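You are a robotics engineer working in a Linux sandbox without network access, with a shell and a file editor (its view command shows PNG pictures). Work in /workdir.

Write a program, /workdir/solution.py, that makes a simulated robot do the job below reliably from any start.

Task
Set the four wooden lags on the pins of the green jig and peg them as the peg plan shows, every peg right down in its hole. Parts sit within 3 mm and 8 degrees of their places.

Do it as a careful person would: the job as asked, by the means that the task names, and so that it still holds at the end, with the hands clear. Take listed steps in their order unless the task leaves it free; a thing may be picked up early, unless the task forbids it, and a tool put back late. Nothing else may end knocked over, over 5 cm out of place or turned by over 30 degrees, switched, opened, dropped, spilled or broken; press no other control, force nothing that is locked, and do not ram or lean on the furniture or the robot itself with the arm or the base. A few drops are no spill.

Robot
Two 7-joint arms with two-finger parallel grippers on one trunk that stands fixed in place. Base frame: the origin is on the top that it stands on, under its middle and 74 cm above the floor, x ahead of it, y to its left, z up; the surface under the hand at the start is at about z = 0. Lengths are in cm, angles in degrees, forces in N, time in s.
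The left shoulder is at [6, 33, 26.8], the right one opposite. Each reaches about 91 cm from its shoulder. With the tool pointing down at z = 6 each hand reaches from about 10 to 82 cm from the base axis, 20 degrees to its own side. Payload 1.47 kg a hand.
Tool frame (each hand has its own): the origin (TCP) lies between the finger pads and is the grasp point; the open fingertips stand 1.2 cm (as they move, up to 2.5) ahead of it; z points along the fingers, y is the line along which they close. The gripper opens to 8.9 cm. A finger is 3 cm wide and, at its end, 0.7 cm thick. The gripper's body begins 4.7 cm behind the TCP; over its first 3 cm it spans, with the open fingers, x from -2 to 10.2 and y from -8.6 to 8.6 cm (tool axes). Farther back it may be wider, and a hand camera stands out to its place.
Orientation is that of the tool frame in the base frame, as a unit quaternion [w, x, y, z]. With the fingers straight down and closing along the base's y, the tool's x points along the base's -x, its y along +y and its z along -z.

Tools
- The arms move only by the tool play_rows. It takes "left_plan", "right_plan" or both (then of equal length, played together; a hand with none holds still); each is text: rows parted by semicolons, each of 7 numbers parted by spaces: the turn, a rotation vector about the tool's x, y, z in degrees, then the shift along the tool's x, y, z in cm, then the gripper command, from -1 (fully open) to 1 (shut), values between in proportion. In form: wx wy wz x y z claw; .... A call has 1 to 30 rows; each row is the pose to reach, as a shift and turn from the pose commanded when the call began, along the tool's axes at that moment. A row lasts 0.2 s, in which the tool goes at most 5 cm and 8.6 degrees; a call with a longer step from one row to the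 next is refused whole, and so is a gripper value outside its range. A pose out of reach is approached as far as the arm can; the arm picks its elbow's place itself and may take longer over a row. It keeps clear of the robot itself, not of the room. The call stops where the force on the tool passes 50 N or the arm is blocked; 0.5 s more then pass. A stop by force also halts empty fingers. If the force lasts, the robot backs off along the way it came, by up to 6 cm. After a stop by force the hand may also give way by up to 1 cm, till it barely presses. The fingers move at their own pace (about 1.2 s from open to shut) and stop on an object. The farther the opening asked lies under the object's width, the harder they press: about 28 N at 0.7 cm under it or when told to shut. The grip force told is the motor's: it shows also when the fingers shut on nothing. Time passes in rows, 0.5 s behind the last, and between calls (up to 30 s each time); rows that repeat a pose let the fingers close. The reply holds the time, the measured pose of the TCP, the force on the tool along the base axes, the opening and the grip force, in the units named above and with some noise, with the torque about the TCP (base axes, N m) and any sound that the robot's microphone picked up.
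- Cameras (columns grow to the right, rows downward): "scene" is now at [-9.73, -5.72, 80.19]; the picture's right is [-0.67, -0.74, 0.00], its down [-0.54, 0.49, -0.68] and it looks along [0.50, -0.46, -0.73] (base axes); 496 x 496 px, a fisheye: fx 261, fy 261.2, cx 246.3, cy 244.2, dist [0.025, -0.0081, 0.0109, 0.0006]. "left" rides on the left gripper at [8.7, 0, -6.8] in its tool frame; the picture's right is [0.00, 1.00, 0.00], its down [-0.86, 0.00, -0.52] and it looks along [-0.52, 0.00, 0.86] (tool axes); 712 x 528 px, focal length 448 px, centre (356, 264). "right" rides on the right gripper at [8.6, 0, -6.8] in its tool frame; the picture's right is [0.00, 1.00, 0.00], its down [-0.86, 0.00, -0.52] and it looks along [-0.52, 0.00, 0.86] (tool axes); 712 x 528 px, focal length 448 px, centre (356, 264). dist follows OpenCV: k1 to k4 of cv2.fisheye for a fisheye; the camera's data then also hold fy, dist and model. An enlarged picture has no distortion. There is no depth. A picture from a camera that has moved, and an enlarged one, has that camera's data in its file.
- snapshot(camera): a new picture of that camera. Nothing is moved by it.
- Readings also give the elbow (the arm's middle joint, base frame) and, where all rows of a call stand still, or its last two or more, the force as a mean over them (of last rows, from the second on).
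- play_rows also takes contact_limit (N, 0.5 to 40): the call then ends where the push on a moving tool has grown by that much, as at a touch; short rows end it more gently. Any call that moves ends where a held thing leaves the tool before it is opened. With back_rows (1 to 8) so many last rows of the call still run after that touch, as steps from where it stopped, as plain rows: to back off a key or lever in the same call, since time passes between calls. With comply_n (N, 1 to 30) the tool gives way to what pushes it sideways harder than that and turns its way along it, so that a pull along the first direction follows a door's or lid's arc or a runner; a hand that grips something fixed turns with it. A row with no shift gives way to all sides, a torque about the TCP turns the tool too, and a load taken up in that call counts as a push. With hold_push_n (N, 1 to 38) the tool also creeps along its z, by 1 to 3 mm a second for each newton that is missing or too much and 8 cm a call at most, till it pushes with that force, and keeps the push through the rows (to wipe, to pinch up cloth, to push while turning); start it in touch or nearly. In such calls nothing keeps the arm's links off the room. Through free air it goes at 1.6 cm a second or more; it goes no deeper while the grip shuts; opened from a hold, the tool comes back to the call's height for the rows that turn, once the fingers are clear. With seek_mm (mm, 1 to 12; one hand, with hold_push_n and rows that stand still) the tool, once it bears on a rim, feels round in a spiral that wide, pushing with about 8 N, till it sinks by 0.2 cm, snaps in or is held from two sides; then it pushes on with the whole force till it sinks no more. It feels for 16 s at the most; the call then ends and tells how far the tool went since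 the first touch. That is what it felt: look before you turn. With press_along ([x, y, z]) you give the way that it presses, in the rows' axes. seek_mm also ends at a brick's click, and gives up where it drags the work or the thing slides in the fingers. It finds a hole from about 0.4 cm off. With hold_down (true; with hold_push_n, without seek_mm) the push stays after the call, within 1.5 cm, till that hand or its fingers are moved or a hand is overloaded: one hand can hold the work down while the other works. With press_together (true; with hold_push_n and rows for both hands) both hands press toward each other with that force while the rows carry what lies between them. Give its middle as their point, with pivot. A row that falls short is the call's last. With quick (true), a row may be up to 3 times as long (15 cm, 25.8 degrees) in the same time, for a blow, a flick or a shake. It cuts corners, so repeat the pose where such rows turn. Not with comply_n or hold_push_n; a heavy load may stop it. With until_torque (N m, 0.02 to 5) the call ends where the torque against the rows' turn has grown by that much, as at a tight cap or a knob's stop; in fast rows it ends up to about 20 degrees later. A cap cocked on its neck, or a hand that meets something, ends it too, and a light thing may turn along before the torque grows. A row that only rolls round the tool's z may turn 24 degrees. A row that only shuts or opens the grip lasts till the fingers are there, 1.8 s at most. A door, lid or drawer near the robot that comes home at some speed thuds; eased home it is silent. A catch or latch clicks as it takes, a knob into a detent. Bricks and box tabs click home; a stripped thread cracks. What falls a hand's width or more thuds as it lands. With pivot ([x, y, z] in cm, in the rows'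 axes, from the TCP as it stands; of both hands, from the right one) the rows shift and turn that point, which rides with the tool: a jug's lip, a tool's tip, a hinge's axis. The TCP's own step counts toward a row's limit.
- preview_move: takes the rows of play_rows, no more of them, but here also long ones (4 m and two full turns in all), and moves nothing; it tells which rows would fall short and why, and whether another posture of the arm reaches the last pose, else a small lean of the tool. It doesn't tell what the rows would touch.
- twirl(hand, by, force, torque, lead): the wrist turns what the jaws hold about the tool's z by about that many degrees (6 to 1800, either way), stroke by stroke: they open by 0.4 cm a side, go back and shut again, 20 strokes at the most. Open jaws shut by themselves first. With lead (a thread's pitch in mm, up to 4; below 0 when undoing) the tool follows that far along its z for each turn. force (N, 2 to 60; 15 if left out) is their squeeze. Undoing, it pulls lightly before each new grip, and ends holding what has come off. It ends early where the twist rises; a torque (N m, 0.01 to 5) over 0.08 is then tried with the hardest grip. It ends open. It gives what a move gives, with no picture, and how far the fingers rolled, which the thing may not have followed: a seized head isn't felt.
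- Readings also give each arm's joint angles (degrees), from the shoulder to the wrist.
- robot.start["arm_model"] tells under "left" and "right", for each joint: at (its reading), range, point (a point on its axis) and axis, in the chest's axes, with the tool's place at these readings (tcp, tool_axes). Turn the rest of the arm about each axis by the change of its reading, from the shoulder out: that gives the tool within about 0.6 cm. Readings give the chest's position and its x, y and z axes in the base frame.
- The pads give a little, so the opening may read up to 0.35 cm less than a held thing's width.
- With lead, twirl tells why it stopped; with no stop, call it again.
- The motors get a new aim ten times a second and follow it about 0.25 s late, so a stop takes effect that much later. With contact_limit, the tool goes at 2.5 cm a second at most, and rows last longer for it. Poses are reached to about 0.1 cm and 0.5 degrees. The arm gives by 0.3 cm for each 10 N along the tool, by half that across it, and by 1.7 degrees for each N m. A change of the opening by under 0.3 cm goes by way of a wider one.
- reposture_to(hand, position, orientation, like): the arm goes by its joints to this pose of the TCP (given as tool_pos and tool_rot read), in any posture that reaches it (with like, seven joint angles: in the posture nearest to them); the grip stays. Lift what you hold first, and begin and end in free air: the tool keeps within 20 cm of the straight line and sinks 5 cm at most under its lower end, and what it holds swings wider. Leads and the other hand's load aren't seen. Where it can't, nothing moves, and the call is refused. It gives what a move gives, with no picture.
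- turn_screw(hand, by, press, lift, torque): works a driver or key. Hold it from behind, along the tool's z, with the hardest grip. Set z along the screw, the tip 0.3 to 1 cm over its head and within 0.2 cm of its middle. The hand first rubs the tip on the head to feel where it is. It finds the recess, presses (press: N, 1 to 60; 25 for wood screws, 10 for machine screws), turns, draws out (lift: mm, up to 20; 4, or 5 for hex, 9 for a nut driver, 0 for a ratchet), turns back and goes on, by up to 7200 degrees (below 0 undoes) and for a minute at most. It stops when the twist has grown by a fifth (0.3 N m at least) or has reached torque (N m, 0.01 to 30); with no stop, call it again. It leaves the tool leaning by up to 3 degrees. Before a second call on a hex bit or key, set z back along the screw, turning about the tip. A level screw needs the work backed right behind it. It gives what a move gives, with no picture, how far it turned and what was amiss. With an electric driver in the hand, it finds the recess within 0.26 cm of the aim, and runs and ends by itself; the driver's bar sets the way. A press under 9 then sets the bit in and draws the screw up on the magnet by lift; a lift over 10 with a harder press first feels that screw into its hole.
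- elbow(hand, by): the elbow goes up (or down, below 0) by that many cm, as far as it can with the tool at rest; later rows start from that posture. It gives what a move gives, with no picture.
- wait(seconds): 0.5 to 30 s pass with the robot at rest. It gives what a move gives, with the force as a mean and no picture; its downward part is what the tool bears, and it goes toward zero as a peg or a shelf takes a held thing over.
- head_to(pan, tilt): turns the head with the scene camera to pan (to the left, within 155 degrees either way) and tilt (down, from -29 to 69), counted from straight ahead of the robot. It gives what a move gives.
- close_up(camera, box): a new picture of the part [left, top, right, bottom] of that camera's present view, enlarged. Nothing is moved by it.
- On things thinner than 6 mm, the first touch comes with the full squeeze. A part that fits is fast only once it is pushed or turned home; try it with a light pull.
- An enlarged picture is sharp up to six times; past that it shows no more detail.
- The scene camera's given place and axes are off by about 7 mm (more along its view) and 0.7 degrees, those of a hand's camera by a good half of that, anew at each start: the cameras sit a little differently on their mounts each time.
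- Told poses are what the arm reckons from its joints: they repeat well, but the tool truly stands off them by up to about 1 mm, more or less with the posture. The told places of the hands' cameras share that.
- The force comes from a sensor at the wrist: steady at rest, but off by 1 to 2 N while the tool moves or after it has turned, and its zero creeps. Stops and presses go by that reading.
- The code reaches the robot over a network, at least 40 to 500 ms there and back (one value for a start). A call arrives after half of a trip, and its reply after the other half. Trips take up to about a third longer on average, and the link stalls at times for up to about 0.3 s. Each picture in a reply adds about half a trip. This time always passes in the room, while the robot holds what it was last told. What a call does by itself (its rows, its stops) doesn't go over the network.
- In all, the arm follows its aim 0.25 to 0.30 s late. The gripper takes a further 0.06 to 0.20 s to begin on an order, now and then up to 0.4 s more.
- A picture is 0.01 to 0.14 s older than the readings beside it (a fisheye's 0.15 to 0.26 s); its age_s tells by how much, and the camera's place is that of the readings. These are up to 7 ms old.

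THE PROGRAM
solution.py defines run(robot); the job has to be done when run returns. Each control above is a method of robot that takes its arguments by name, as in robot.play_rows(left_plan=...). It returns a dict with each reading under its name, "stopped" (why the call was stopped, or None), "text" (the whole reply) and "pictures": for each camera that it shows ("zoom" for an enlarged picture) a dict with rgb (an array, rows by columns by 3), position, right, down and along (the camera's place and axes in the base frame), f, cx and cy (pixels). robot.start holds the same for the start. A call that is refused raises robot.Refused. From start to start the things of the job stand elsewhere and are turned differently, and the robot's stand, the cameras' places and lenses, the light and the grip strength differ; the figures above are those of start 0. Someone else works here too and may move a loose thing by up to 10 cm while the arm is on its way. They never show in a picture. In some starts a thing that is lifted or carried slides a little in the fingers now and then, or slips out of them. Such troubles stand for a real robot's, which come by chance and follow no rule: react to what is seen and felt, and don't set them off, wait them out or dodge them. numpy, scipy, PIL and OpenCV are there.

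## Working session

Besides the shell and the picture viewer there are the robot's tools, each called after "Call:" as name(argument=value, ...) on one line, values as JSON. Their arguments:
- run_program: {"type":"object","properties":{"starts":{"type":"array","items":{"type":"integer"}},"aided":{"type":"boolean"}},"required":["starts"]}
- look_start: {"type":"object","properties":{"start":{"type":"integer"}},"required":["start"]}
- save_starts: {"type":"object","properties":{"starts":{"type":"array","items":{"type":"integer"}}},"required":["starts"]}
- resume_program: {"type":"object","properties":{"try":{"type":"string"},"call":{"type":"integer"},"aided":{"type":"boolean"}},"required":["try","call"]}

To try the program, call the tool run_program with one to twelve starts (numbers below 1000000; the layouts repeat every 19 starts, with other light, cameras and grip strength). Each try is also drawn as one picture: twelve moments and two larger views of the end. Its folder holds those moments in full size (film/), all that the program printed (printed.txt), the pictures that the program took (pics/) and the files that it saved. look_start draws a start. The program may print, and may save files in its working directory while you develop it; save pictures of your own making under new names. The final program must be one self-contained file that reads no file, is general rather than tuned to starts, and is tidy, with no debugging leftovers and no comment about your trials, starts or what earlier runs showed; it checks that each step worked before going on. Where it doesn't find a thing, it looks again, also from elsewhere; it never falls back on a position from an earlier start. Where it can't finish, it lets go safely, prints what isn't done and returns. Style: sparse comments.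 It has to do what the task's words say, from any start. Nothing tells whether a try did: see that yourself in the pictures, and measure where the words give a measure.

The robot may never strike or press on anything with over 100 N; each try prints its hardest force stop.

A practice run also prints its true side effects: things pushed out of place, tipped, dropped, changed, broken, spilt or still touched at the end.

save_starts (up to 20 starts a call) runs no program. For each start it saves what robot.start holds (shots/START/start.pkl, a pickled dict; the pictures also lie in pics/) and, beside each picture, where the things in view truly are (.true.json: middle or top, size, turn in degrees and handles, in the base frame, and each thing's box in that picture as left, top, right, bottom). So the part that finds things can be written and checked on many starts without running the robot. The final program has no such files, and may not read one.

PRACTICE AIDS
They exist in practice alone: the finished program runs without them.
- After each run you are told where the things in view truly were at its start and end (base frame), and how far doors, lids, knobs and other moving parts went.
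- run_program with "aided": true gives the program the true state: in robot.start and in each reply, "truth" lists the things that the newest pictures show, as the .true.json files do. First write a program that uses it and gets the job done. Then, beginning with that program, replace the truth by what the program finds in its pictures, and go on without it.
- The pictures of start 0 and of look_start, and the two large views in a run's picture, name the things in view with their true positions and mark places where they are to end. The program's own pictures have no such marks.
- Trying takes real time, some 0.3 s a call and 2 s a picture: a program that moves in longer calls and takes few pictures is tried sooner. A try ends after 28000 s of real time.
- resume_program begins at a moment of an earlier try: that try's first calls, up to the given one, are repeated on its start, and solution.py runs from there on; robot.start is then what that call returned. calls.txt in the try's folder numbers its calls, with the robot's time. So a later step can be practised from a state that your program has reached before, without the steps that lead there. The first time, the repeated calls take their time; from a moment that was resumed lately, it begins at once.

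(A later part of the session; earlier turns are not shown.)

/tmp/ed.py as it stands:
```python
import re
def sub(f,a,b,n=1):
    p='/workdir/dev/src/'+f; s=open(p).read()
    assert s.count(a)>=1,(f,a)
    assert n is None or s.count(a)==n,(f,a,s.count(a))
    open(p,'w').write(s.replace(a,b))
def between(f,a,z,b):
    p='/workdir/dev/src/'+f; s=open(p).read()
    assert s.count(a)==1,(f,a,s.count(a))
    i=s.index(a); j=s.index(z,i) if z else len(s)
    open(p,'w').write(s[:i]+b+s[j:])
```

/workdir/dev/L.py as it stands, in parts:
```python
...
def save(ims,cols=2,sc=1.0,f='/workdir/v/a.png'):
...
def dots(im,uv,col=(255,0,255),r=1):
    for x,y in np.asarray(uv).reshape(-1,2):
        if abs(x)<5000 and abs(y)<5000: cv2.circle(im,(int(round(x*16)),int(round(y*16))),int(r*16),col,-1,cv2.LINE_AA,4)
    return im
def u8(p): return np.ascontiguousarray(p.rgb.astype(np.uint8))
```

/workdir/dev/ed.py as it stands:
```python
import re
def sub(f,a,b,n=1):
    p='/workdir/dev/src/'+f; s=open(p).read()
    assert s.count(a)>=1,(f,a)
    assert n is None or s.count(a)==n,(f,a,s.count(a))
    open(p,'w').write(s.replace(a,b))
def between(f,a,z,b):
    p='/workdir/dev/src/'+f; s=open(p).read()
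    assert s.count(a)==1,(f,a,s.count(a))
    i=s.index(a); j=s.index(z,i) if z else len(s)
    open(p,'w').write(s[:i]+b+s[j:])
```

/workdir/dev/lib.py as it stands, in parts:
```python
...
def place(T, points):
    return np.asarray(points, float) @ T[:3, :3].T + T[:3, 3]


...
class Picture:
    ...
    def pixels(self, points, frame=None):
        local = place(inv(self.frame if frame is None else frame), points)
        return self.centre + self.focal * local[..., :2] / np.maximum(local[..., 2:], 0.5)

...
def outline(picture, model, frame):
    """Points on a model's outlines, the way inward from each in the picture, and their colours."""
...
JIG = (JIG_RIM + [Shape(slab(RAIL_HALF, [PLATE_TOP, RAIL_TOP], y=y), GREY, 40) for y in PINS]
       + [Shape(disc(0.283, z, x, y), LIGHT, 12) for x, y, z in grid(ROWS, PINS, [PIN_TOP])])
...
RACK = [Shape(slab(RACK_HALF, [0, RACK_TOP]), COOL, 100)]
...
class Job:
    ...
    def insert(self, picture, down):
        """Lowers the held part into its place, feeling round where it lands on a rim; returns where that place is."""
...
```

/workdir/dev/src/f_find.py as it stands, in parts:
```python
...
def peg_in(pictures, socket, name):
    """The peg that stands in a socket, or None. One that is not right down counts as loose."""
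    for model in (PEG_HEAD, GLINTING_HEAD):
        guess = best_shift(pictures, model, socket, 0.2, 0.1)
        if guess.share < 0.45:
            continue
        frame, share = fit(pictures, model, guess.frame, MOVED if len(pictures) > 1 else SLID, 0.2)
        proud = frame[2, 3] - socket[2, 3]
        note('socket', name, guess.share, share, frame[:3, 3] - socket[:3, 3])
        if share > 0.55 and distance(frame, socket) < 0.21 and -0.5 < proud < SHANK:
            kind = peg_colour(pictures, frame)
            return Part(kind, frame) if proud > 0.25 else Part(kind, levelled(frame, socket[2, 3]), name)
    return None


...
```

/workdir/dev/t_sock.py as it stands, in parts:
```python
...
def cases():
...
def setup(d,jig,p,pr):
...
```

```bash
cd /workdir && grep -H "calibrated" runs/021*/notes.txt runs/018*/notes.txt | cut -c6-200; grep -E "p9\]|p76\]" runs/021_start121/notes.txt | cut -c1-150
```

```text
021_start110/notes.txt:[38s c20 p9] calibrated 0.88 [ 22.94 -42.99] 0.01 [ 0.11 -0.51  0.89 -0.24  0.35  0.03]
021_start111/notes.txt:[33s c16 p7] calibrated 0.84 [ 23.01 -43.04] -0.03 [-0.13  0.41  0.89 -0.11 -0.32 -0.17]
021_start112/notes.txt:[29s c15 p7] calibrated 0.86 [ 22.96 -33.02] 0.09 [ 0.36 -0.29 -0.38  0.07  0.22  0.2 ]
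021_start113/notes.txt:[36s c16 p7] calibrated 0.85 [ 22.95 -33.  ] 0.00 [ 0.42 -0.08  0.41  0.33 -0.   -0.3 ]
021_start114/notes.txt:[30s c15 p7] calibrated 0.89 [ 22.97 -42.97] 0.02 [-0.3   0.36  0.38 -0.14 -0.05  0.  ]
021_start115/notes.txt:[29s c15 p7] calibrated 0.75 [ 23.07 -32.95] -0.17 [ 0.2   0.06  0.14  0.48  0.51 -0.1 ]
021_start116/notes.txt:[31s c17 p7] calibrated 0.81 [ 23.02 -28.01] 0.17 [ 0.34  0.14 -0.04 -0.16 -0.38 -0.23]
021_start117/notes.txt:[26s c15 p7] calibrated 0.83 [ 22.95 -33.01] 0.10 [ 0.06 -0.07 -0.   -0.11 -0.08 -0.4 ]
021_start118/notes.txt:[33s c16 p7] calibrated 0.87 [ 23.02 -43.04] 0.44 [-0.12 -0.23  0.66  0.    0.01 -0.31]
021_start119/notes.txt:[27s c15 p7] calibrated 0.86 [ 23.03 -38.03] -0.03 [-0.14 -0.42  0.57  0.45  0.16  0.27]
021_start120/notes.txt:[34s c15 p7] calibrated 0.86 [ 23. -43.] 0.09 [-0.06  0.35 -0.1   0.26  0.02 -0.29]
021_start121/notes.txt:[31s c16 p7] calibrated 0.86 [ 22.9 -43. ] 0.22 [-0.07  0.16  0.6   0.05  0.66  0.11]
018_start100/notes.txt:[29s c15 p7] calibrated 0.89 [ 23.   -38.01] -0.10 [-0.13  0.26  0.64 -0.3  -0.23  0.07]
018_start101/notes.txt:[34s c15 p7] calibrated 0.87 [ 23.   -42.99] -0.12 [ 0.29 -0.31  0.77  0.38 -0.44 -0.33]
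018_start102/notes.txt:[32s c16 p7] calibrated 0.84 [ 22.97 -43.02] 0.01 [ 0.29  0.37 -0.07  0.15  0.39  0.35]
018_start103/notes.txt:[36s c16 p7] calibrated 0.86 [ 23.   -38.03] -0.24 [ 0.46  0.13  1.25  0.27  0.18 -0.08]
018_start104/notes.txt:[29s c16 p7] calibrated 0.81 [ 23.01 -32.94] 0.00 [ 0.03 -0.02 -0.29 -0.3   0.56 -0.13]
018_start105/notes.txt:[28s c15 p7] calibrated 0.86 [ 23.02 -43.06] -0.09 [ 0.35  0.15 -0.08  0.23 -0.01  0.01]
018_start106/notes.txt:[26s c15 p7] calibrated 0.84 [ 22.97 -32.99] -0.08 [-0.3   0.12  0.38 -0.03 -0.04  0.58]
018_start107/notes.txt:[32s c16 p7] calibrated 0.88 [ 23.   -42.99] 0.22 [-0.03  0.3   0.73  0.31 -0.14  0.12]
018_start108/notes.txt:[32s c15 p7] calibrated 0.87 [ 23.   -32.99] 0.03 [-0.26 -0.11  0.57  0.19 -0.19 -0.12]
018_start109/notes.txt:[28s c15 p7] calibrated 0.85 [ 23.09 -32.98] -0.11 [-0.35  0.06  0.44 -0.33  0.07  0.13]
[36s c20 p9] rack 0.73
[36s c20 p9] socket in the rack 0.92 0.88 [0.1  0.03 0.16]
[36s c20 p9] socket in the rack 0.91 0.90 [ 0.1  -0.01  0.23]
[36s c20 p9] socket in the rack 0.92 0.94 [0.09 0.05 0.12]
[36s c20 p9] socket in the rack 0.89 0.96 [0.09 0.01 0.19]
[36s c20 p9] socket in the rack 0.90 0.94 [ 0.05 -0.02  0.18]
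[36s c20 p9] socket in the rack 0.88 0.84 [0.05 0.07 0.1 ]
[36s c20 p9] socket in the rack 0.85 0.84 [0.03 0.   0.13]
[36s c20 p9] socket in the rack 0.88 0.85 [ 0.02 -0.02  0.14]
[36s c20 p9] socket in the rack 0.88 0.85 [0.02 0.06 0.1 ]
[36s c20 p9] socket in the rack 0.86 0.85 [-0.01  0.03  0.11]
[36s c20 p9] socket in the rack 0.86 0.91 [-0.02  0.    0.08]
[36s c20 p9] socket in the rack 0.88 0.82 [-0.01  0.01  0.01]
[36s c20 p9] examine [ 33.07 -51.35   1.6 ]
[438s c294 p76] seat 0 0.64 0.13 0.24
[438s c294 p76] seat 1 0.71 0.13 0.26
[438s c294 p76] seat 2 0.71 0.14 0.21
[438s c294 p76] seat 3 0.71 0.15 0.23
[438s c294 p76] socket (0, 0) 0.84 0.88 [-0.03 -0.06  0.17]
[438s c294 p76] socket (0, 1) 0.85 0.84 [ 0.   -0.03  0.16]
[438s c294 p76] socket (0, 4) 0.93 0.93 [0.03 0.01 0.06]
[438s c294 p76] socket (0, 6) 0.81 0.79 [ 0.03  0.   -0.08]
[438s c294 p76] socket (1, 1) 0.83 0.74 [-0.03  0.    0.15]
[438s c294 p76] socket (1, 2) 0.85 0.85 [0.02 0.01 0.11]
[438s c294 p76] socket (1, 5) 0.85 0.86 [0.04 0.01 0.03]
[438s c294 p76] socket (2, 2) 0.77 0.78 [-0.03 -0.03  0.14]
[438s c294 p76] socket (2, 3) 0.65 0.66 [ 0.06  0.01 -0.01]
[438s c294 p76] socket (2, 4) 0.75 0.75 [0.05 0.01 0.06]
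[438s c294 p76] socket (3, 0) 0.86 0.82 [ 0.04 -0.03 -0.04]
[438s c294 p76] socket (3, 3) 0.84 0.75 [ 0.01 -0.03  0.1 ]
[438s c294 p76] socket (3, 5) 0.78 0.84 [0.03 0.06 0.08]
[438s c294 p76] STOCK 0 rack 0 undone 0
[438s c294 p76] END cpu 21.83
```

```bash
cd /workdir && cat > /tmp/t3.py <<'E'
import sys; sys.path.insert(0,'dev')
from t_sock import *
c=[c for c in cases() if '021_start121' in c[0]][0]
R,b,ps,rp=setup(*c)
ims=[]
for k in (5,6,7,9):
    p=R.P[k]; im=u8(p)
    for model,fr in ((JIG,b.jig),(RACK,b.rack)):
        pts,_,_=outline(p,model,fr); dots(im,p.pixels(place(fr,pts)),r=0.8)
    ims.append(im)
save(ims,2,1)
E
python3 /tmp/t3.py
```

```text
(no output)
```

View /workdir/v/a.png

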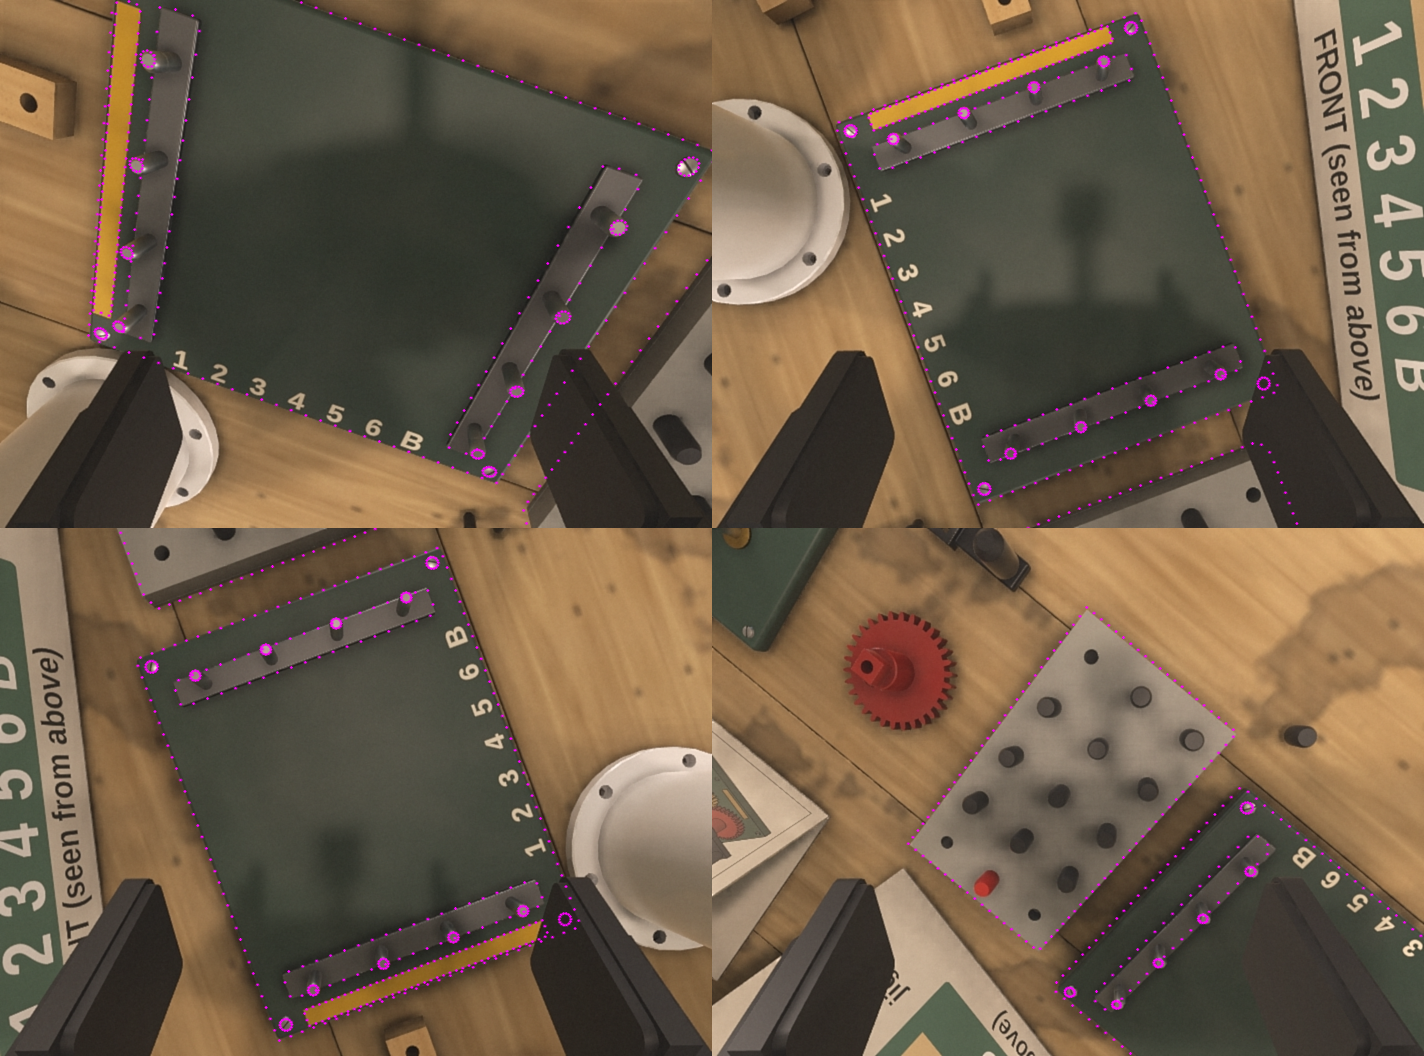

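```bash
cd /workdir && python3 - <<'E'
import sys; sys.path.insert(0,'/workdir/dev')
from ed import *
sub('f_find.py','if proud > 0.25 else','if proud > 0.33 else')
E
python3 dev/build.py
```

```text
1926 lines
```

Call:
run_program(starts=[122,123,124,125,126,127,128,129,130,131,132,133])

```text
start 122: the program ran to its end; ended at 439 s after 283 calls; force stops 0; side effects: none; picture: runs/022_start122/film.png
truly, at the start (base frame, cm): dobby lag middle [7.1, -14.3, 0.7], turned -92.0 degrees; black peg middle [13.0, -55.5, 2.2], turned -90.0 degrees; black peg middle [13.0, -59.5, 2.2], turned -90.0 degrees; black peg middle [13.0, -63.5, 2.2], turned -90.0 degrees; red peg middle [29.0, -59.5, 2.2], turned -90.0 degrees; dobby lag middle [17.9, -10.8, 0.7], turned -95.0 degrees; black peg middle [17.0, -55.5, 2.2], turned -90.0 degrees; black peg middle [17.0, -59.5, 2.2], turned -90.0 degrees; black peg middle [17.0, -63.5, 2.2], turned -90.0 degrees; dobby lag middle [23.4, -11.1, 0.7], turned -89.0 degrees; black peg middle [21.0, -55.5, 2.2], turned -90.0 degrees; black peg middle [21.0, -59.5, 2.2], turned -90.0 degrees; black peg middle [21.0, -63.5, 2.2], turned -90.0 degrees; dobby lag middle [34.5, -8.4, 0.7], turned -88.0 degrees; black peg middle [25.0, -55.5, 2.2], turned -90.0 degrees; black peg middle [25.0, -59.5, 2.2], turned -90.0 degrees
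truly, at the end (base frame, cm): dobby lag middle [29.2, -38.0, 2.3], turned -90.0 degrees; black peg middle [20.9, -33.4, 3.4], turned -41.0 degrees; black peg middle [25.1, -38.0, 3.4], turned 10.0 degrees; black peg middle [29.2, -42.6, 3.4], turned -52.0 degrees; red peg middle [16.7, -45.0, 3.4], turned -60.0 degrees; dobby lag middle [25.1, -38.0, 2.3], turned -90.0 degrees; black peg middle [16.7, -40.3, 3.4], turned -110.0 degrees; black peg middle [25.1, -35.7, 3.4], turned -11.0 degrees; black peg middle [29.3, -38.0, 3.4], turned -40.0 degrees; dobby lag middle [20.9, -38.0, 2.3], turned -90.0 degrees; black peg middle [16.7, -31.1, 3.4], turned -20.0 degrees; black peg middle [20.9, -35.7, 3.4], turned 0.0 degrees; black peg middle [25.1, -40.3, 3.4], turned -30.0 degrees; dobby lag middle [16.7, -38.0, 2.3], turned -90.0 degrees; black peg middle [16.7, -33.4, 3.4], turned -100.0 degrees; black peg middle [20.9, -42.6, 3.4], turned -40.0 degrees
truly, parts that move: mailer right front ear turns from 90 (shut) to 0 (open) degrees: -0 at the start, -0 to -0 on the way, -0 at the end; mailer right side turns from 90 (shut) to 0 (open) degrees: 0 at the start, 0 to 0 on the way, 0 at the end
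All lags are on their pins and pegged as the plan shows.

start 123: the program ran to its end; ended at 408 s after 285 calls; force stops 0; side effects: none; picture: runs/022_start123/film.png
truly, at the start (base frame, cm): dobby lag middle [4.0, -15.8, 0.7], turned -59.0 degrees; black peg middle [13.0, -50.5, 2.2], turned -90.0 degrees; black peg middle [13.0, -54.5, 2.2], turned -90.0 degrees; black peg middle [-1.0, -54.4, 1.7], turned -73.0 degrees; red peg middle [29.0, -54.5, 2.2], turned -90.0 degrees; dobby lag middle [16.9, -4.5, 0.7], turned -76.0 degrees; black peg middle [17.0, -50.5, 2.2], turned -90.0 degrees; black peg middle [17.0, -54.5, 2.2], turned -90.0 degrees; black peg middle [17.0, -58.5, 2.2], turned -90.0 degrees; dobby lag middle [25.0, -2.1, 0.7], turned -90.0 degrees; black peg middle [21.0, -50.5, 2.2], turned -90.0 degrees; black peg middle [21.0, -54.5, 2.2], turned -90.0 degrees; black peg middle [21.0, -58.5, 2.2], turned -90.0 degrees; dobby lag middle [36.2, -4.9, 0.7], turned -89.0 degrees; black peg middle [25.0, -50.5, 2.2], turned -90.0 degrees; black peg middle [25.0, -54.5, 2.2], turned -90.0 degrees
truly, at the end (base frame, cm): dobby lag middle [29.3, -33.0, 2.3], turned -90.0 degrees; black peg middle [21.0, -28.4, 3.4], turned -11.0 degrees; black peg middle [25.1, -35.3, 3.4], turned -30.0 degrees; black peg middle [16.7, -26.1, 3.4], turned -5.0 degrees; red peg middle [16.7, -39.9, 3.4], turned -120.0 degrees; dobby lag middle [20.9, -33.0, 2.3], turned -90.0 degrees; black peg middle [20.9, -30.7, 3.4], turned -50.0 degrees; black peg middle [25.2, -30.7, 3.4], turned -20.0 degrees; black peg middle [29.4, -26.1, 3.4], turned -10.0 degrees; dobby lag middle [25.1, -33.0, 2.3], turned -90.0 degrees; black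 peg middle [16.7, -28.4, 3.4], turned -50.0 degrees; black peg middle [25.1, -33.0, 3.4], turned -80.0 degrees; black peg middle [29.4, -33.0, 3.4], turned -100.0 degrees; dobby lag middle [16.7, -33.0, 2.3], turned -90.0 degrees; black peg middle [16.7, -35.3, 3.4], turned -120.0 degrees; black peg middle [21.0, -37.6, 3.4], turned -50.0 degrees
truly, parts that move: mailer right front ear turns from 90 (shut) to 0 (open) degrees: -0 at the start, -0 to -0 on the way, -0 at the end; mailer right side turns from 90 (shut) to 0 (open) degrees: 0 at the start, 0 to 0 on the way, 0 at the end; mailer inner wall turns from 90 (shut) to 0 (open) degrees: 0 at the start, 0 to 0 on the way, 0 at the end
All lags are on their pins and pegged as the plan shows.

start 124: the program ran to its end; ended at 436 s after 286 calls; force stops 0; side effects: none; picture: runs/022_start124/film.png
truly, at the start (base frame, cm): dobby lag middle [10.9, -9.1, 0.7], turned -94.0 degrees; black peg middle [13.0, -60.5, 2.2], turned -90.0 degrees; black peg middle [13.0, -64.5, 2.2], turned -90.0 degrees; black peg middle [13.0, -68.5, 2.2], turned -90.0 degrees; red peg middle [29.0, -64.5, 2.2], turned -90.0 degrees; dobby lag middle [17.9, -12.2, 0.7], turned -81.0 degrees; black peg middle [17.0, -60.5, 2.2], turned -90.0 degrees; black peg middle [17.0, -64.5, 2.2], turned -90.0 degrees; black peg middle [17.0, -68.5, 2.2], turned -90.0 degrees; dobby lag middle [24.3, -17.5, 0.7], turned -94.0 degrees; black peg middle [21.0, -60.5, 2.2], turned -90.0 degrees; black peg middle [21.0, -64.5, 2.2], turned -90.0 degrees; black peg middle [21.0, -68.5, 2.2], turned -90.0 degrees; dobby lag middle [31.9, -12.9, 0.7], turned -94.0 degrees; black peg middle [25.0, -60.5,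 2.2], turned -90.0 degrees; black peg middle [25.0, -64.5, 2.2], turned -90.0 degrees
truly, at the end (base frame, cm): dobby lag middle [29.3, -43.1, 2.3], turned -90.0 degrees; black peg middle [16.7, -45.3, 3.4], turned -110.0 degrees; black peg middle [25.1, -43.0, 3.4], turned -51.0 degrees; black peg middle [29.3, -47.7, 3.4], turned -90.0 degrees; red peg middle [16.7, -49.9, 3.4], turned -70.0 degrees; dobby lag middle [25.1, -43.0, 2.3], turned 90.0 degrees; black peg middle [20.9, -38.4, 3.4], turned -90.0 degrees; black peg middle [20.9, -47.6, 3.4], turned -80.0 degrees; black peg middle [29.4, -43.1, 3.4], turned -30.0 degrees; dobby lag middle [20.9, -43.0, 2.3], turned 90.0 degrees; black peg middle [16.7, -38.4, 3.4], turned -68.0 degrees; black peg middle [20.9, -40.6, 3.4], turned -20.0 degrees; black peg middle [25.1, -45.3, 3.4], turned -40.0 degrees; dobby lag middle [16.7, -43.0, 2.3], turned 90.0 degrees; black peg middle [16.7, -36.1, 3.4], turned -111.0 degrees; black peg middle [25.1, -40.7, 3.4], turned -40.0 degrees
truly, parts that move: mailer right front ear turns from 90 (shut) to 0 (open) degrees: -0 at the start, -0 to -0 on the way, -0 at the end; mailer right side turns from 90 (shut) to 0 (open) degrees: 0 at the start, 0 to 0 on the way, 0 at the end; mailer inner wall turns from 90 (shut) to 0 (open) degrees: 0 at the start, 0 to 0 on the way, 0 at the end; mailer wall top turns from 90 (shut) to 0 (open) degrees: -0 at the start, -0 to -0 on the way, -0 at the end; mailer front wall turns from 90 (shut) to 0 (open) degrees: -0 at the start, -0 to -0 on the way, -0 at the end
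All lags are on their pins and pegged as the plan shows.

start 125: the program ran to its end; ended at 637 s after 419 calls; force stops 0; side effects: none; picture: runs/022_start125/film.png
truly, at the start (base frame, cm): dobby lag middle [10.6, -15.5, 0.7], turned -105.0 degrees; black peg middle [13.0, -50.5, 2.2], turned -90.0 degrees; black peg middle [13.0, -54.5, 2.2], turned -90.0 degrees; black peg middle [4.0, -50.4, 1.7], turned -83.0 degrees; red peg middle [29.0, -54.5, 2.2], turned -90.0 degrees; dobby lag middle [18.8, -6.3, 0.7], turned -88.0 degrees; black peg middle [17.0, -50.5, 2.2], turned -90.0 degrees; black peg middle [17.0, -54.5, 2.2], turned -90.0 degrees; black peg middle [17.0, -58.5, 2.2], turned -90.0 degrees; dobby lag middle [24.3, -4.8, 0.7], turned -93.0 degrees; black peg middle [21.0, -50.5, 2.2], turned -90.0 degrees; black peg middle [21.0, -54.5, 2.2], turned -90.0 degrees; black peg middle [21.0, -58.5, 2.2], turned -90.0 degrees; dobby lag middle [36.3, -3.7, 0.7], turned -106.0 degrees; black peg middle [25.0, -50.5, 2.2], turned -90.0 degrees; black peg middle [25.0, -54.5, 2.2], turned -90.0 degrees
truly, at the end (base frame, cm): dobby lag middle [25.1, -33.0, 2.3], turned -90.0 degrees; black peg middle [20.9, -37.5, 3.4], turned -50.0 degrees; black peg middle [25.1, -35.3, 3.4], turned -30.0 degrees; black peg middle [16.6, -26.0, 3.4], turned 63.0 degrees; red peg middle [16.7, -39.9, 3.4], turned -120.0 degrees; dobby lag middle [29.3, -33.0, 2.3], turned 90.0 degrees; black peg middle [20.9, -30.7, 3.4], turned -50.0 degrees; black peg middle [25.1, -30.7, 3.4], turned -20.0 degrees; black peg middle [29.3, -26.0, 3.4], turned -10.0 degrees; dobby lag middle [16.7, -33.0, 2.3], turned -90.0 degrees; black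 peg middle [16.7, -28.3, 3.4], turned -50.0 degrees; black peg middle [25.1, -33.0, 3.4], turned -80.0 degrees; black peg middle [29.3, -32.9, 3.4], turned -80.0 degrees; dobby lag middle [20.9, -33.0, 2.3], turned -90.0 degrees; black peg middle [16.6, -35.2, 3.4], turned 0.0 degrees; black peg middle [20.9, -28.3, 3.4], turned -10.0 degrees
truly, parts that move: mailer right front ear turns from 90 (shut) to 0 (open) degrees: -0 at the start, -0 to -0 on the way, -0 at the end
Setback: the part slipped out of the fingers.
Setback: the lag is not where it was.
Setback: the part slipped out of the fingers.
All lags are on their pins and pegged as the plan shows.

start 126: the program ran to its end; ended at 1394 s after 736 calls; force stops 0; side effects: none; picture: runs/022_start126/film.png
truly, at the start (base frame, cm): dobby lag middle [10.0, -13.8, 0.7], turned -108.0 degrees; black peg middle [13.0, -60.5, 2.2], turned -90.0 degrees; black peg middle [13.0, -64.5, 2.2], turned -90.0 degrees; black peg middle [13.0, -68.5, 2.2], turned -90.0 degrees; red peg middle [29.0, -64.5, 2.2], turned -90.0 degrees; dobby lag middle [18.9, -18.0, 0.7], turned -92.0 degrees; black peg middle [17.0, -60.5, 2.2], turned -90.0 degrees; black peg middle [17.0, -64.5, 2.2], turned -90.0 degrees; black peg middle [17.0, -68.5, 2.2], turned -90.0 degrees; dobby lag middle [24.0, -16.5, 0.7], turned -90.0 degrees; black peg middle [21.0, -60.5, 2.2], turned -90.0 degrees; black peg middle [21.0, -64.5, 2.2], turned -90.0 degrees; black peg middle [21.0, -68.5, 2.2], turned -90.0 degrees; dobby lag middle [29.8, -12.0, 0.7], turned -92.0 degrees; black peg middle [25.0, -60.5, 2.2], turned -90.0 degrees; black peg middle [25.0, -64.5, 2.2], turned -90.0 degrees
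truly, at the end (base frame, cm): dobby lag middle [20.9, -43.0, 2.3], turned 90.0 degrees; dobby lag middle [29.3, -43.1, 2.3], turned -90.0 degrees; dobby lag middle [25.1, -43.0, 2.3], turned -90.0 degrees; dobby lag middle [16.7, -43.1, 2.3], turned -90.0 degrees; peg plan middle [48.6, -41.5, 13.3], turned -82.0 degrees
truly, parts that move: mailer right front ear turns from 90 (shut) to 0 (open) degrees: -0 at the start, -0 to -0 on the way, -0 at the end; mailer right side turns from 90 (shut) to 0 (open) degrees: 0 at the start, 0 to 0 on the way, 0 at the end; mailer inner wall turns from 90 (shut) to 0 (open) degrees: 0 at the start, 0 to 0 on the way, 0 at the end; mailer wall top turns from 90 (shut) to 0 (open) degrees: -0 at the start, -0 to -0 on the way, -0 at the end; mailer front wall turns from 90 (shut) to 0 (open) degrees: -0 at the start, -0 to -0 on the way, -0 at the end
Setback: the lag is not where it was.
Setback: the part slipped out of the fingers.
Setback: the part slipped out of the fingers.
Setback: the part slipped out of the fingers.
Setback: the fingers did not close on the black peg.
Setback: the fingers did not close on the black peg.
Setback: the part slipped out of the fingers.
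Setback: the part slipped out of the fingers.
Not done: hole 4 of lag 4.

start 127: the program ran to its end; ended at 439 s after 278 calls; force stops 0; side effects: none; picture: runs/022_start127/film.png
truly, at the start (base frame, cm): dobby lag middle [11.9, -7.8, 0.7], turned -101.0 degrees; black peg middle [13.0, -50.5, 2.2], turned -90.0 degrees; black peg middle [13.0, -54.5, 2.2], turned -90.0 degrees; black peg middle [13.0, -58.5, 2.2], turned -90.0 degrees; red peg middle [29.0, -54.5, 2.2], turned -90.0 degrees; dobby lag middle [18.8, -7.6, 0.7], turned -89.0 degrees; black peg middle [17.0, -50.5, 2.2], turned -90.0 degrees; black peg middle [17.0, -54.5, 2.2], turned -90.0 degrees; black peg middle [17.0, -58.5, 2.2], turned -90.0 degrees; dobby lag middle [24.0, -5.2, 0.7], turned -91.0 degrees; black peg middle [21.0, -50.5, 2.2], turned -90.0 degrees; black peg middle [21.0, -54.5, 2.2], turned -90.0 degrees; black peg middle [21.0, -58.5, 2.2], turned -90.0 degrees; dobby lag middle [39.5, -5.7, 0.7], turned -124.0 degrees; black peg middle [25.0, -50.5, 2.2], turned -90.0 degrees; black peg middle [25.0, -54.5, 2.2], turned -90.0 degrees
truly, at the end (base frame, cm): dobby lag middle [29.3, -32.9, 2.3], turned 90.0 degrees; black peg middle [20.9, -30.7, 3.4], turned -30.0 degrees; black peg middle [25.1, -30.6, 3.4], turned -20.0 degrees; black peg middle [29.3, -26.0, 3.4], turned -10.0 degrees; red peg middle [16.8, -39.9, 3.4], turned -150.0 degrees; dobby lag middle [20.9, -32.9, 2.3], turned -90.0 degrees; black peg middle [16.7, -26.1, 3.4], turned -30.0 degrees; black peg middle [25.1, -33.0, 3.4], turned -50.0 degrees; black peg middle [29.3, -37.5, 3.4], turned -70.0 degrees; dobby lag middle [16.7, -33.0, 2.3], turned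 -90.0 degrees; black peg middle [16.8, -28.4, 3.4], turned -70.0 degrees; black peg middle [20.9, -37.5, 3.4], turned -90.0 degrees; black peg middle [29.3, -32.9, 3.4], turned -100.0 degrees; dobby lag middle [25.1, -32.9, 2.3], turned -90.0 degrees; black peg middle [16.8, -35.3, 3.4], turned -130.0 degrees; black peg middle [20.9, -28.3, 3.4], turned -10.0 degrees
All lags are on their pins and pegged as the plan shows.

start 128: the program ran to its end; ended at 447 s after 305 calls; force stops 0; side effects: none; picture: runs/022_start128/film.png
truly, at the start (base frame, cm): dobby lag middle [11.2, -3.0, 0.7], turned 76.0 degrees; black peg middle [13.0, -50.5, 2.2], turned -90.0 degrees; black peg middle [13.0, -54.5, 2.2], turned -90.0 degrees; black peg middle [2.8, -57.6, 1.7], turned -83.0 degrees; red peg middle [29.0, -54.5, 2.2], turned -90.0 degrees; dobby lag middle [18.0, -6.5, 0.7], turned -90.0 degrees; black peg middle [17.0, -50.5, 2.2], turned -90.0 degrees; black peg middle [17.0, -54.5, 2.2], turned -90.0 degrees; black peg middle [17.0, -58.5, 2.2], turned -90.0 degrees; dobby lag middle [23.7, 0.3, 0.7], turned 94.0 degrees; black peg middle [21.0, -50.5, 2.2], turned -90.0 degrees; black peg middle [21.0, -54.5, 2.2], turned -90.0 degrees; black peg middle [21.0, -58.5, 2.2], turned -90.0 degrees; dobby lag middle [32.6, -2.6, 0.7], turned -110.0 degrees; black peg middle [25.0, -50.5, 2.2], turned -90.0 degrees; black peg middle [25.0, -54.5, 2.2], turned -90.0 degrees
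truly, at the end (base frame, cm): dobby lag middle [29.3, -32.9, 2.3], turned -90.0 degrees; black peg middle [20.8, -28.3, 3.4], turned -11.0 degrees; black peg middle [25.0, -30.6, 3.4], turned -20.0 degrees; black peg middle [16.6, -26.0, 3.4], turned 92.0 degrees; red peg middle [16.7, -39.8, 3.4], turned -180.0 degrees; dobby lag middle [20.9, -32.9, 2.3], turned -90.0 degrees; black peg middle [20.8, -30.6, 3.4], turned -50.0 degrees; black peg middle [25.0, -35.2, 3.4], turned -30.0 degrees; black peg middle [29.3, -26.0, 3.4], turned -10.0 degrees; dobby lag middle [16.7, -33.0, 2.3], turned 90.0 degrees; black peg middle [16.7, -28.3, 3.4], turned -50.0 degrees; black peg middle [25.0, -32.9, 3.4], turned -80.0 degrees; black peg middle [29.2, -32.9, 3.4], turned -80.0 degrees; dobby lag middle [25.1, -32.9, 2.3], turned -90.0 degrees; black peg middle [16.7, -35.2, 3.4], turned 0.0 degrees; black peg middle [20.9, -37.5, 3.4], turned -100.0 degrees
truly, parts that move: mailer right side turns from 90 (shut) to 0 (open) degrees: 0 at the start, 0 to 0 on the way, 0 at the end; mailer right back ear turns from 90 (shut) to 0 (open) degrees: 0 at the start, 0 to 0 on the way, 0 at the end; mailer inner wall turns from 90 (shut) to 0 (open) degrees: 0 at the start, 0 to 0 on the way, 0 at the end; mailer wall top turns from 90 (shut) to 0 (open) degrees: -0 at the start, -0 to -0 on the way, -0 at the end; mailer front wall turns from 90 (shut) to 0 (open) degrees: -0 at the start, -0 to -0 on the way, -0 at the end
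All lags are on their pins and pegged as the plan shows.

start 129: the program ran to its end; ended at 1437 s after 691 calls; force stops 0; side effects: none; picture: runs/022_start129/film.png
truly, at the start (base frame, cm): dobby lag middle [9.1, -15.0, 0.7], turned -111.0 degrees; black peg middle [13.0, -60.5, 2.2], turned -90.0 degrees; black peg middle [13.0, -64.5, 2.2], turned -90.0 degrees; black peg middle [13.0, -68.5, 2.2], turned -90.0 degrees; red peg middle [29.0, -64.5, 2.2], turned -90.0 degrees; dobby lag middle [19.2, -16.0, 0.7], turned -92.0 degrees; black peg middle [17.0, -60.5, 2.2], turned -90.0 degrees; black peg middle [17.0, -64.5, 2.2], turned -90.0 degrees; black peg middle [17.0, -68.5, 2.2], turned -90.0 degrees; dobby lag middle [24.8, -17.5, 0.7], turned -89.0 degrees; black peg middle [22.8, -57.2, 1.7], turned 95.0 degrees; black peg middle [21.0, -64.5, 2.2], turned -90.0 degrees; black peg middle [21.0, -68.5, 2.2], turned -90.0 degrees; dobby lag middle [30.8, -18.3, 0.7], turned -88.0 degrees; black peg middle [25.0, -60.5, 2.2], turned -90.0 degrees; black peg middle [25.0, -64.5, 2.2], turned -90.0 degrees
truly, at the end (base frame, cm): dobby lag middle [25.1, -43.0, 2.3], turned 90.0 degrees; black peg middle [16.7, -45.3, 3.4], turned 123.0 degrees; black peg middle [20.9, -47.6, 3.4], turned 108.0 degrees; black peg middle [29.4, -43.0, 3.4], turned -80.0 degrees; red peg middle [16.6, -49.9, 3.4], turned -169.0 degrees; dobby lag middle [29.3, -43.0, 2.3], turned -90.0 degrees; black peg middle [29.3, -47.6, 3.4], turned -110.0 degrees; black peg middle [20.8, -40.7, 3.4], turned -53.0 degrees; black peg middle [29.3, -36.1, 3.4], turned -10.0 degrees; dobby lag middle [16.7, -43.0, 2.3], turned 90.0 degrees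; black peg middle [16.7, -38.4, 3.4], turned 124.0 degrees; black peg middle [25.0, -40.8, 3.4], turned -40.0 degrees; black peg middle [25.0, -45.4, 3.4], turned -39.0 degrees; dobby lag middle [20.9, -43.0, 2.3], turned 90.0 degrees; black peg middle [16.7, -36.1, 3.4], turned -11.0 degrees; black peg middle [20.8, -38.4, 3.4], turned 12.0 degrees
truly, parts that move: mailer right front ear turns from 90 (shut) to 0 (open) degrees: -0 at the start, -0 to -0 on the way, -0 at the end; mailer right side turns from 90 (shut) to 0 (open) degrees: 0 at the start, 0 to 0 on the way, 0 at the end; mailer inner wall turns from 90 (shut) to 0 (open) degrees: 0 at the start, 0 to 0 on the way, 0 at the end; mailer wall top turns from 90 (shut) to 0 (open) degrees: -0 at the start, -0 to -0 on the way, -0 at the end; mailer front wall turns from 90 (shut) to 0 (open) degrees: -0 at the start, -0 to -0 on the way, -0 at the end; mailer right back ear turns from 90 (shut) to 0 (open) degrees: 0 at the start, 0 to 0 on the way, 0 at the end
Setback: the part slipped out of the fingers.
Setback: the part slipped out of the fingers.
All lags are on their pins and pegged as the plan shows.

start 130: the program ran to its end; ended at 873 s after 523 calls; force stops 0; side effects: none; picture: runs/022_start130/film.png
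truly, at the start (base frame, cm): dobby lag middle [9.8, -16.9, 0.7], turned -89.0 degrees; black peg middle [13.0, -60.5, 2.2], turned -90.0 degrees; black peg middle [13.0, -64.5, 2.2], turned -90.0 degrees; black peg middle [13.0, -68.5, 2.2], turned -90.0 degrees; red peg middle [29.0, -64.5, 2.2], turned -90.0 degrees; dobby lag middle [15.8, -16.7, 0.7], turned -82.0 degrees; black peg middle [17.0, -60.5, 2.2], turned -90.0 degrees; black peg middle [17.0, -64.5, 2.2], turned -90.0 degrees; black peg middle [17.0, -68.5, 2.2], turned -90.0 degrees; dobby lag middle [24.3, -16.9, 0.7], turned -98.0 degrees; black peg middle [21.0, -60.5, 2.2], turned -90.0 degrees; black peg middle [21.0, -64.5, 2.2], turned -90.0 degrees; black peg middle [21.0, -68.5, 2.2], turned -90.0 degrees; dobby lag middle [31.2, -18.0, 0.7], turned -96.0 degrees; black peg middle [25.0, -60.5, 2.2], turned -90.0 degrees; black peg middle [25.0, -64.5, 2.2], turned -90.0 degrees
truly, at the end (base frame, cm): dobby lag middle [29.3, -43.0, 2.3], turned -90.0 degrees; black peg middle [20.9, -38.4, 3.4], turned -90.0 degrees; black peg middle [20.9, -47.7, 3.4], turned -80.0 degrees; black peg middle [29.2, -43.0, 3.4], turned -56.0 degrees; red peg middle [16.7, -50.0, 3.4], turned -70.0 degrees; dobby lag middle [20.9, -43.0, 2.3], turned 90.0 degrees; black peg middle [29.3, -47.7, 3.4], turned 169.0 degrees; black peg middle [25.2, -40.8, 3.4], turned -61.0 degrees; black peg middle [29.3, -36.2, 3.4], turned -10.0 degrees; dobby lag middle [25.1, -43.1, 2.3], turned 90.0 degrees; black peg middle [16.7, -38.5, 3.4], turned -20.0 degrees; black peg middle [16.7, -45.4, 3.4], turned -109.0 degrees; black peg middle [25.1, -45.4, 3.4], turned -40.0 degrees; dobby lag middle [16.7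, -43.1, 2.3], turned -90.0 degrees; black peg middle [16.8, -36.1, 3.4], turned -150.0 degrees; black peg middle [20.9, -40.7, 3.4], turned -20.0 degrees
truly, parts that move: mailer right front ear turns from 90 (shut) to 0 (open) degrees: -0 at the start, -0 to -0 on the way, -0 at the end; mailer right side turns from 90 (shut) to 0 (open) degrees: 0 at the start, 0 to 0 on the way, 0 at the end; mailer inner wall turns from 90 (shut) to 0 (open) degrees: 0 at the start, 0 to 0 on the way, 0 at the end; mailer wall top turns from 90 (shut) to 0 (open) degrees: -0 at the start, -0 to -0 on the way, -0 at the end; mailer front wall turns from 90 (shut) to 0 (open) degrees: -0 at the start, -0 to -0 on the way, -0 at the end
Setback: the part slipped out of the fingers.
Setback: the part slipped out of the fingers.
Setback: the fingers did not close on the black peg.
Setback: the fingers did not close on the black peg.
Setback: the fingers did not close on the black peg.
Setback: the fingers did not close on the black peg.
Setback: the fingers did not close on the black peg.
Setback: the part slipped out of the fingers.
Setback: the fingers did not close on the black peg.
All lags are on their pins and pegged as the plan shows.

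start 131: the program ran to its end; ended at 529 s after 306 calls; force stops 0; side effects: none; picture: runs/022_start131/film.png
truly, at the start (base frame, cm): dobby lag middle [7.6, -15.0, 0.7], turned -82.0 degrees; black peg middle [13.0, -50.5, 2.2], turned -90.0 degrees; black peg middle [13.0, -54.5, 2.2], turned -90.0 degrees; black peg middle [2.8, -58.3, 1.7], turned -152.0 degrees; red peg middle [29.0, -54.5, 2.2], turned -90.0 degrees; dobby lag middle [17.8, -7.7, 0.7], turned -88.0 degrees; black peg middle [17.0, -50.5, 2.2], turned -90.0 degrees; black peg middle [17.0, -54.5, 2.2], turned -90.0 degrees; black peg middle [17.0, -58.5, 2.2], turned -90.0 degrees; dobby lag middle [24.7, -4.4, 0.7], turned 91.0 degrees; black peg middle [21.0, -50.5, 2.2], turned -90.0 degrees; black peg middle [21.0, -54.5, 2.2], turned -90.0 degrees; black peg middle [21.0, -58.5, 2.2], turned -90.0 degrees; dobby lag middle [29.6, -7.1, 0.7], turned -88.0 degrees; black peg middle [25.0, -50.5, 2.2], turned -90.0 degrees; black peg middle [25.0, -54.5, 2.2], turned -90.0 degrees
truly, at the end (base frame, cm): dobby lag middle [29.3, -33.0, 2.3], turned -90.0 degrees; black peg middle [20.9, -28.3, 3.4], turned -10.0 degrees; black peg middle [25.1, -30.6, 3.4], turned -20.0 degrees; black peg middle [16.7, -26.0, 3.4], turned -42.0 degrees; red peg middle [16.7, -39.9, 3.4], turned -120.0 degrees; dobby lag middle [25.1, -32.9, 2.3], turned -90.0 degrees; black peg middle [20.9, -30.6, 3.4], turned -50.0 degrees; black peg middle [25.1, -35.2, 3.4], turned -30.0 degrees; black peg middle [29.3, -26.1, 3.4], turned -10.0 degrees; dobby lag middle [20.9, -33.0, 2.3], turned 90.0 degrees; black peg middle [16.7, -28.3, 3.4], turned -50.0 degrees; black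 peg middle [25.1, -32.9, 3.4], turned -84.0 degrees; black peg middle [29.3, -33.0, 3.4], turned -80.0 degrees; dobby lag middle [16.7, -33.0, 2.3], turned -90.0 degrees; black peg middle [16.7, -35.2, 3.4], turned -120.0 degrees; black peg middle [20.9, -37.5, 3.4], turned -50.0 degrees
truly, parts that move: mailer right front ear turns from 90 (shut) to 0 (open) degrees: -0 at the start, -0 to -0 on the way, -0 at the end
All lags are on their pins and pegged as the plan shows.

start 132: the program ran to its end; ended at 461 s after 301 calls; force stops 0; side effects: none; picture: runs/022_start132/film.png
truly, at the start (base frame, cm): dobby lag middle [10.3, -6.3, 0.7], turned -85.0 degrees; black peg middle [13.0, -50.5, 2.2], turned -90.0 degrees; black peg middle [13.0, -54.5, 2.2], turned -90.0 degrees; black peg middle [13.0, -58.5, 2.2], turned -90.0 degrees; red peg middle [29.0, -54.5, 2.2], turned -90.0 degrees; dobby lag middle [18.8, -4.3, 0.7], turned -88.0 degrees; black peg middle [17.0, -50.5, 2.2], turned -90.0 degrees; black peg middle [17.0, -54.5, 2.2], turned -90.0 degrees; black peg middle [17.0, -58.5, 2.2], turned -90.0 degrees; dobby lag middle [25.1, -3.9, 0.7], turned -90.0 degrees; black peg middle [21.0, -50.5, 2.2], turned -90.0 degrees; black peg middle [21.0, -54.5, 2.2], turned -90.0 degrees; black peg middle [21.0, -58.5, 2.2], turned -90.0 degrees; dobby lag middle [31.6, -2.3, 0.7], turned -92.0 degrees; black peg middle [25.0, -50.5, 2.2], turned -90.0 degrees; black peg middle [25.0, -54.5, 2.2], turned -90.0 degrees
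truly, at the end (base frame, cm): dobby lag middle [29.3, -33.0, 2.3], turned -90.0 degrees; black peg middle [20.9, -30.6, 3.4], turned -30.0 degrees; black peg middle [25.1, -30.7, 3.4], turned -20.0 degrees; black peg middle [29.3, -26.0, 3.4], turned -10.0 degrees; red peg middle [16.7, -40.0, 3.4], turned -120.0 degrees; dobby lag middle [25.1, -33.0, 2.3], turned -90.0 degrees; black peg middle [16.7, -26.2, 3.4], turned -30.0 degrees; black peg middle [25.0, -33.0, 3.4], turned -60.0 degrees; black peg middle [29.3, -37.5, 3.4], turned -70.0 degrees; dobby lag middle [20.9, -33.0, 2.3], turned -90.0 degrees; black peg middle [16.7, -28.5, 3.4], turned -70.0 degrees; black peg middle [20.9, -37.6, 3.4], turned -90.0 degrees; black peg middle [29.3, -33.0, 3.4], turned -100.0 degrees; dobby lag middle [16.7, -33.1, 2.3], turned -90.0 degrees; black peg middle [16.7, -35.4, 3.4], turned -120.0 degrees; black peg middle [20.9, -28.3, 3.4], turned -10.0 degrees
truly, parts that move: mailer right front ear turns from 90 (shut) to 0 (open) degrees: -0 at the start, -0 to -0 on the way, -0 at the end
Setback: the lag is not where it was.
All lags are on their pins and pegged as the plan shows.

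start 133: the program ran to its end; ended at 409 s after 279 calls; force stops 0; side effects: none; picture: runs/022_start133/film.png
truly, at the start (base frame, cm): dobby lag middle [8.2, -15.8, 0.7], turned -84.0 degrees; black peg middle [13.0, -60.5, 2.2], turned -90.0 degrees; black peg middle [13.0, -64.5, 2.2], turned -90.0 degrees; black peg middle [13.0, -68.5, 2.2], turned -90.0 degrees; red peg middle [29.0, -64.5, 2.2], turned -90.0 degrees; dobby lag middle [18.1, -14.0, 0.7], turned -93.0 degrees; black peg middle [17.0, -60.5, 2.2], turned -90.0 degrees; black peg middle [17.0, -64.5, 2.2], turned -90.0 degrees; black peg middle [17.0, -68.5, 2.2], turned -90.0 degrees; dobby lag middle [25.7, -18.2, 0.7], turned -91.0 degrees; black peg middle [21.0, -60.5, 2.2], turned -90.0 degrees; black peg middle [21.0, -64.5, 2.2], turned -90.0 degrees; black peg middle [21.0, -68.5, 2.2], turned -90.0 degrees; dobby lag middle [33.9, -24.4, 0.7], turned -72.0 degrees; black peg middle [25.0, -60.5, 2.2], turned -90.0 degrees; black peg middle [25.0, -64.5, 2.2], turned -90.0 degrees
truly, at the end (base frame, cm): dobby lag middle [29.3, -43.1, 2.3], turned -90.0 degrees; black peg middle [16.7, -45.4, 3.4], turned -40.0 degrees; black peg middle [25.1, -43.1, 3.4], turned -50.0 degrees; black peg middle [29.4, -47.7, 3.4], turned -90.0 degrees; red peg middle [16.7, -50.0, 3.4], turned -70.0 degrees; dobby lag middle [25.1, -43.1, 2.3], turned 90.0 degrees; black peg middle [20.9, -38.4, 3.4], turned 10.0 degrees; black peg middle [20.9, -47.7, 3.4], turned -70.0 degrees; black peg middle [29.3, -43.1, 3.4], turned -30.0 degrees; dobby lag middle [20.9, -43.1, 2.3], turned 90.0 degrees; black peg middle [16.7, -38.4, 3.4], turned -70.0 degrees; black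 peg middle [25.0, -40.8, 3.4], turned -60.0 degrees; black peg middle [25.1, -45.4, 3.4], turned -40.0 degrees; dobby lag middle [16.7, -43.1, 2.3], turned -90.0 degrees; black peg middle [16.7, -36.1, 3.4], turned -110.0 degrees; black peg middle [20.9, -40.8, 3.4], turned -18.0 degrees
truly, parts that move: mailer right front ear turns from 90 (shut) to 0 (open) degrees: -0 at the start, -0 to -0 on the way, -0 at the end; mailer right side turns from 90 (shut) to 0 (open) degrees: 0 at the start, 0 to 0 on the way, 0 at the end; mailer inner wall turns from 90 (shut) to 0 (open) degrees: 0 at the start, 0 to 0 on the way, 0 at the end; mailer wall top turns from 90 (shut) to 0 (open) degrees: -0 at the start, -0 to -0 on the way, -0 at the end; mailer front wall turns from 90 (shut) to 0 (open) degrees: -0 at the start, -0 to -0 on the way, -0 at the end
All lags are on their pins and pegged as the plan shows.
```

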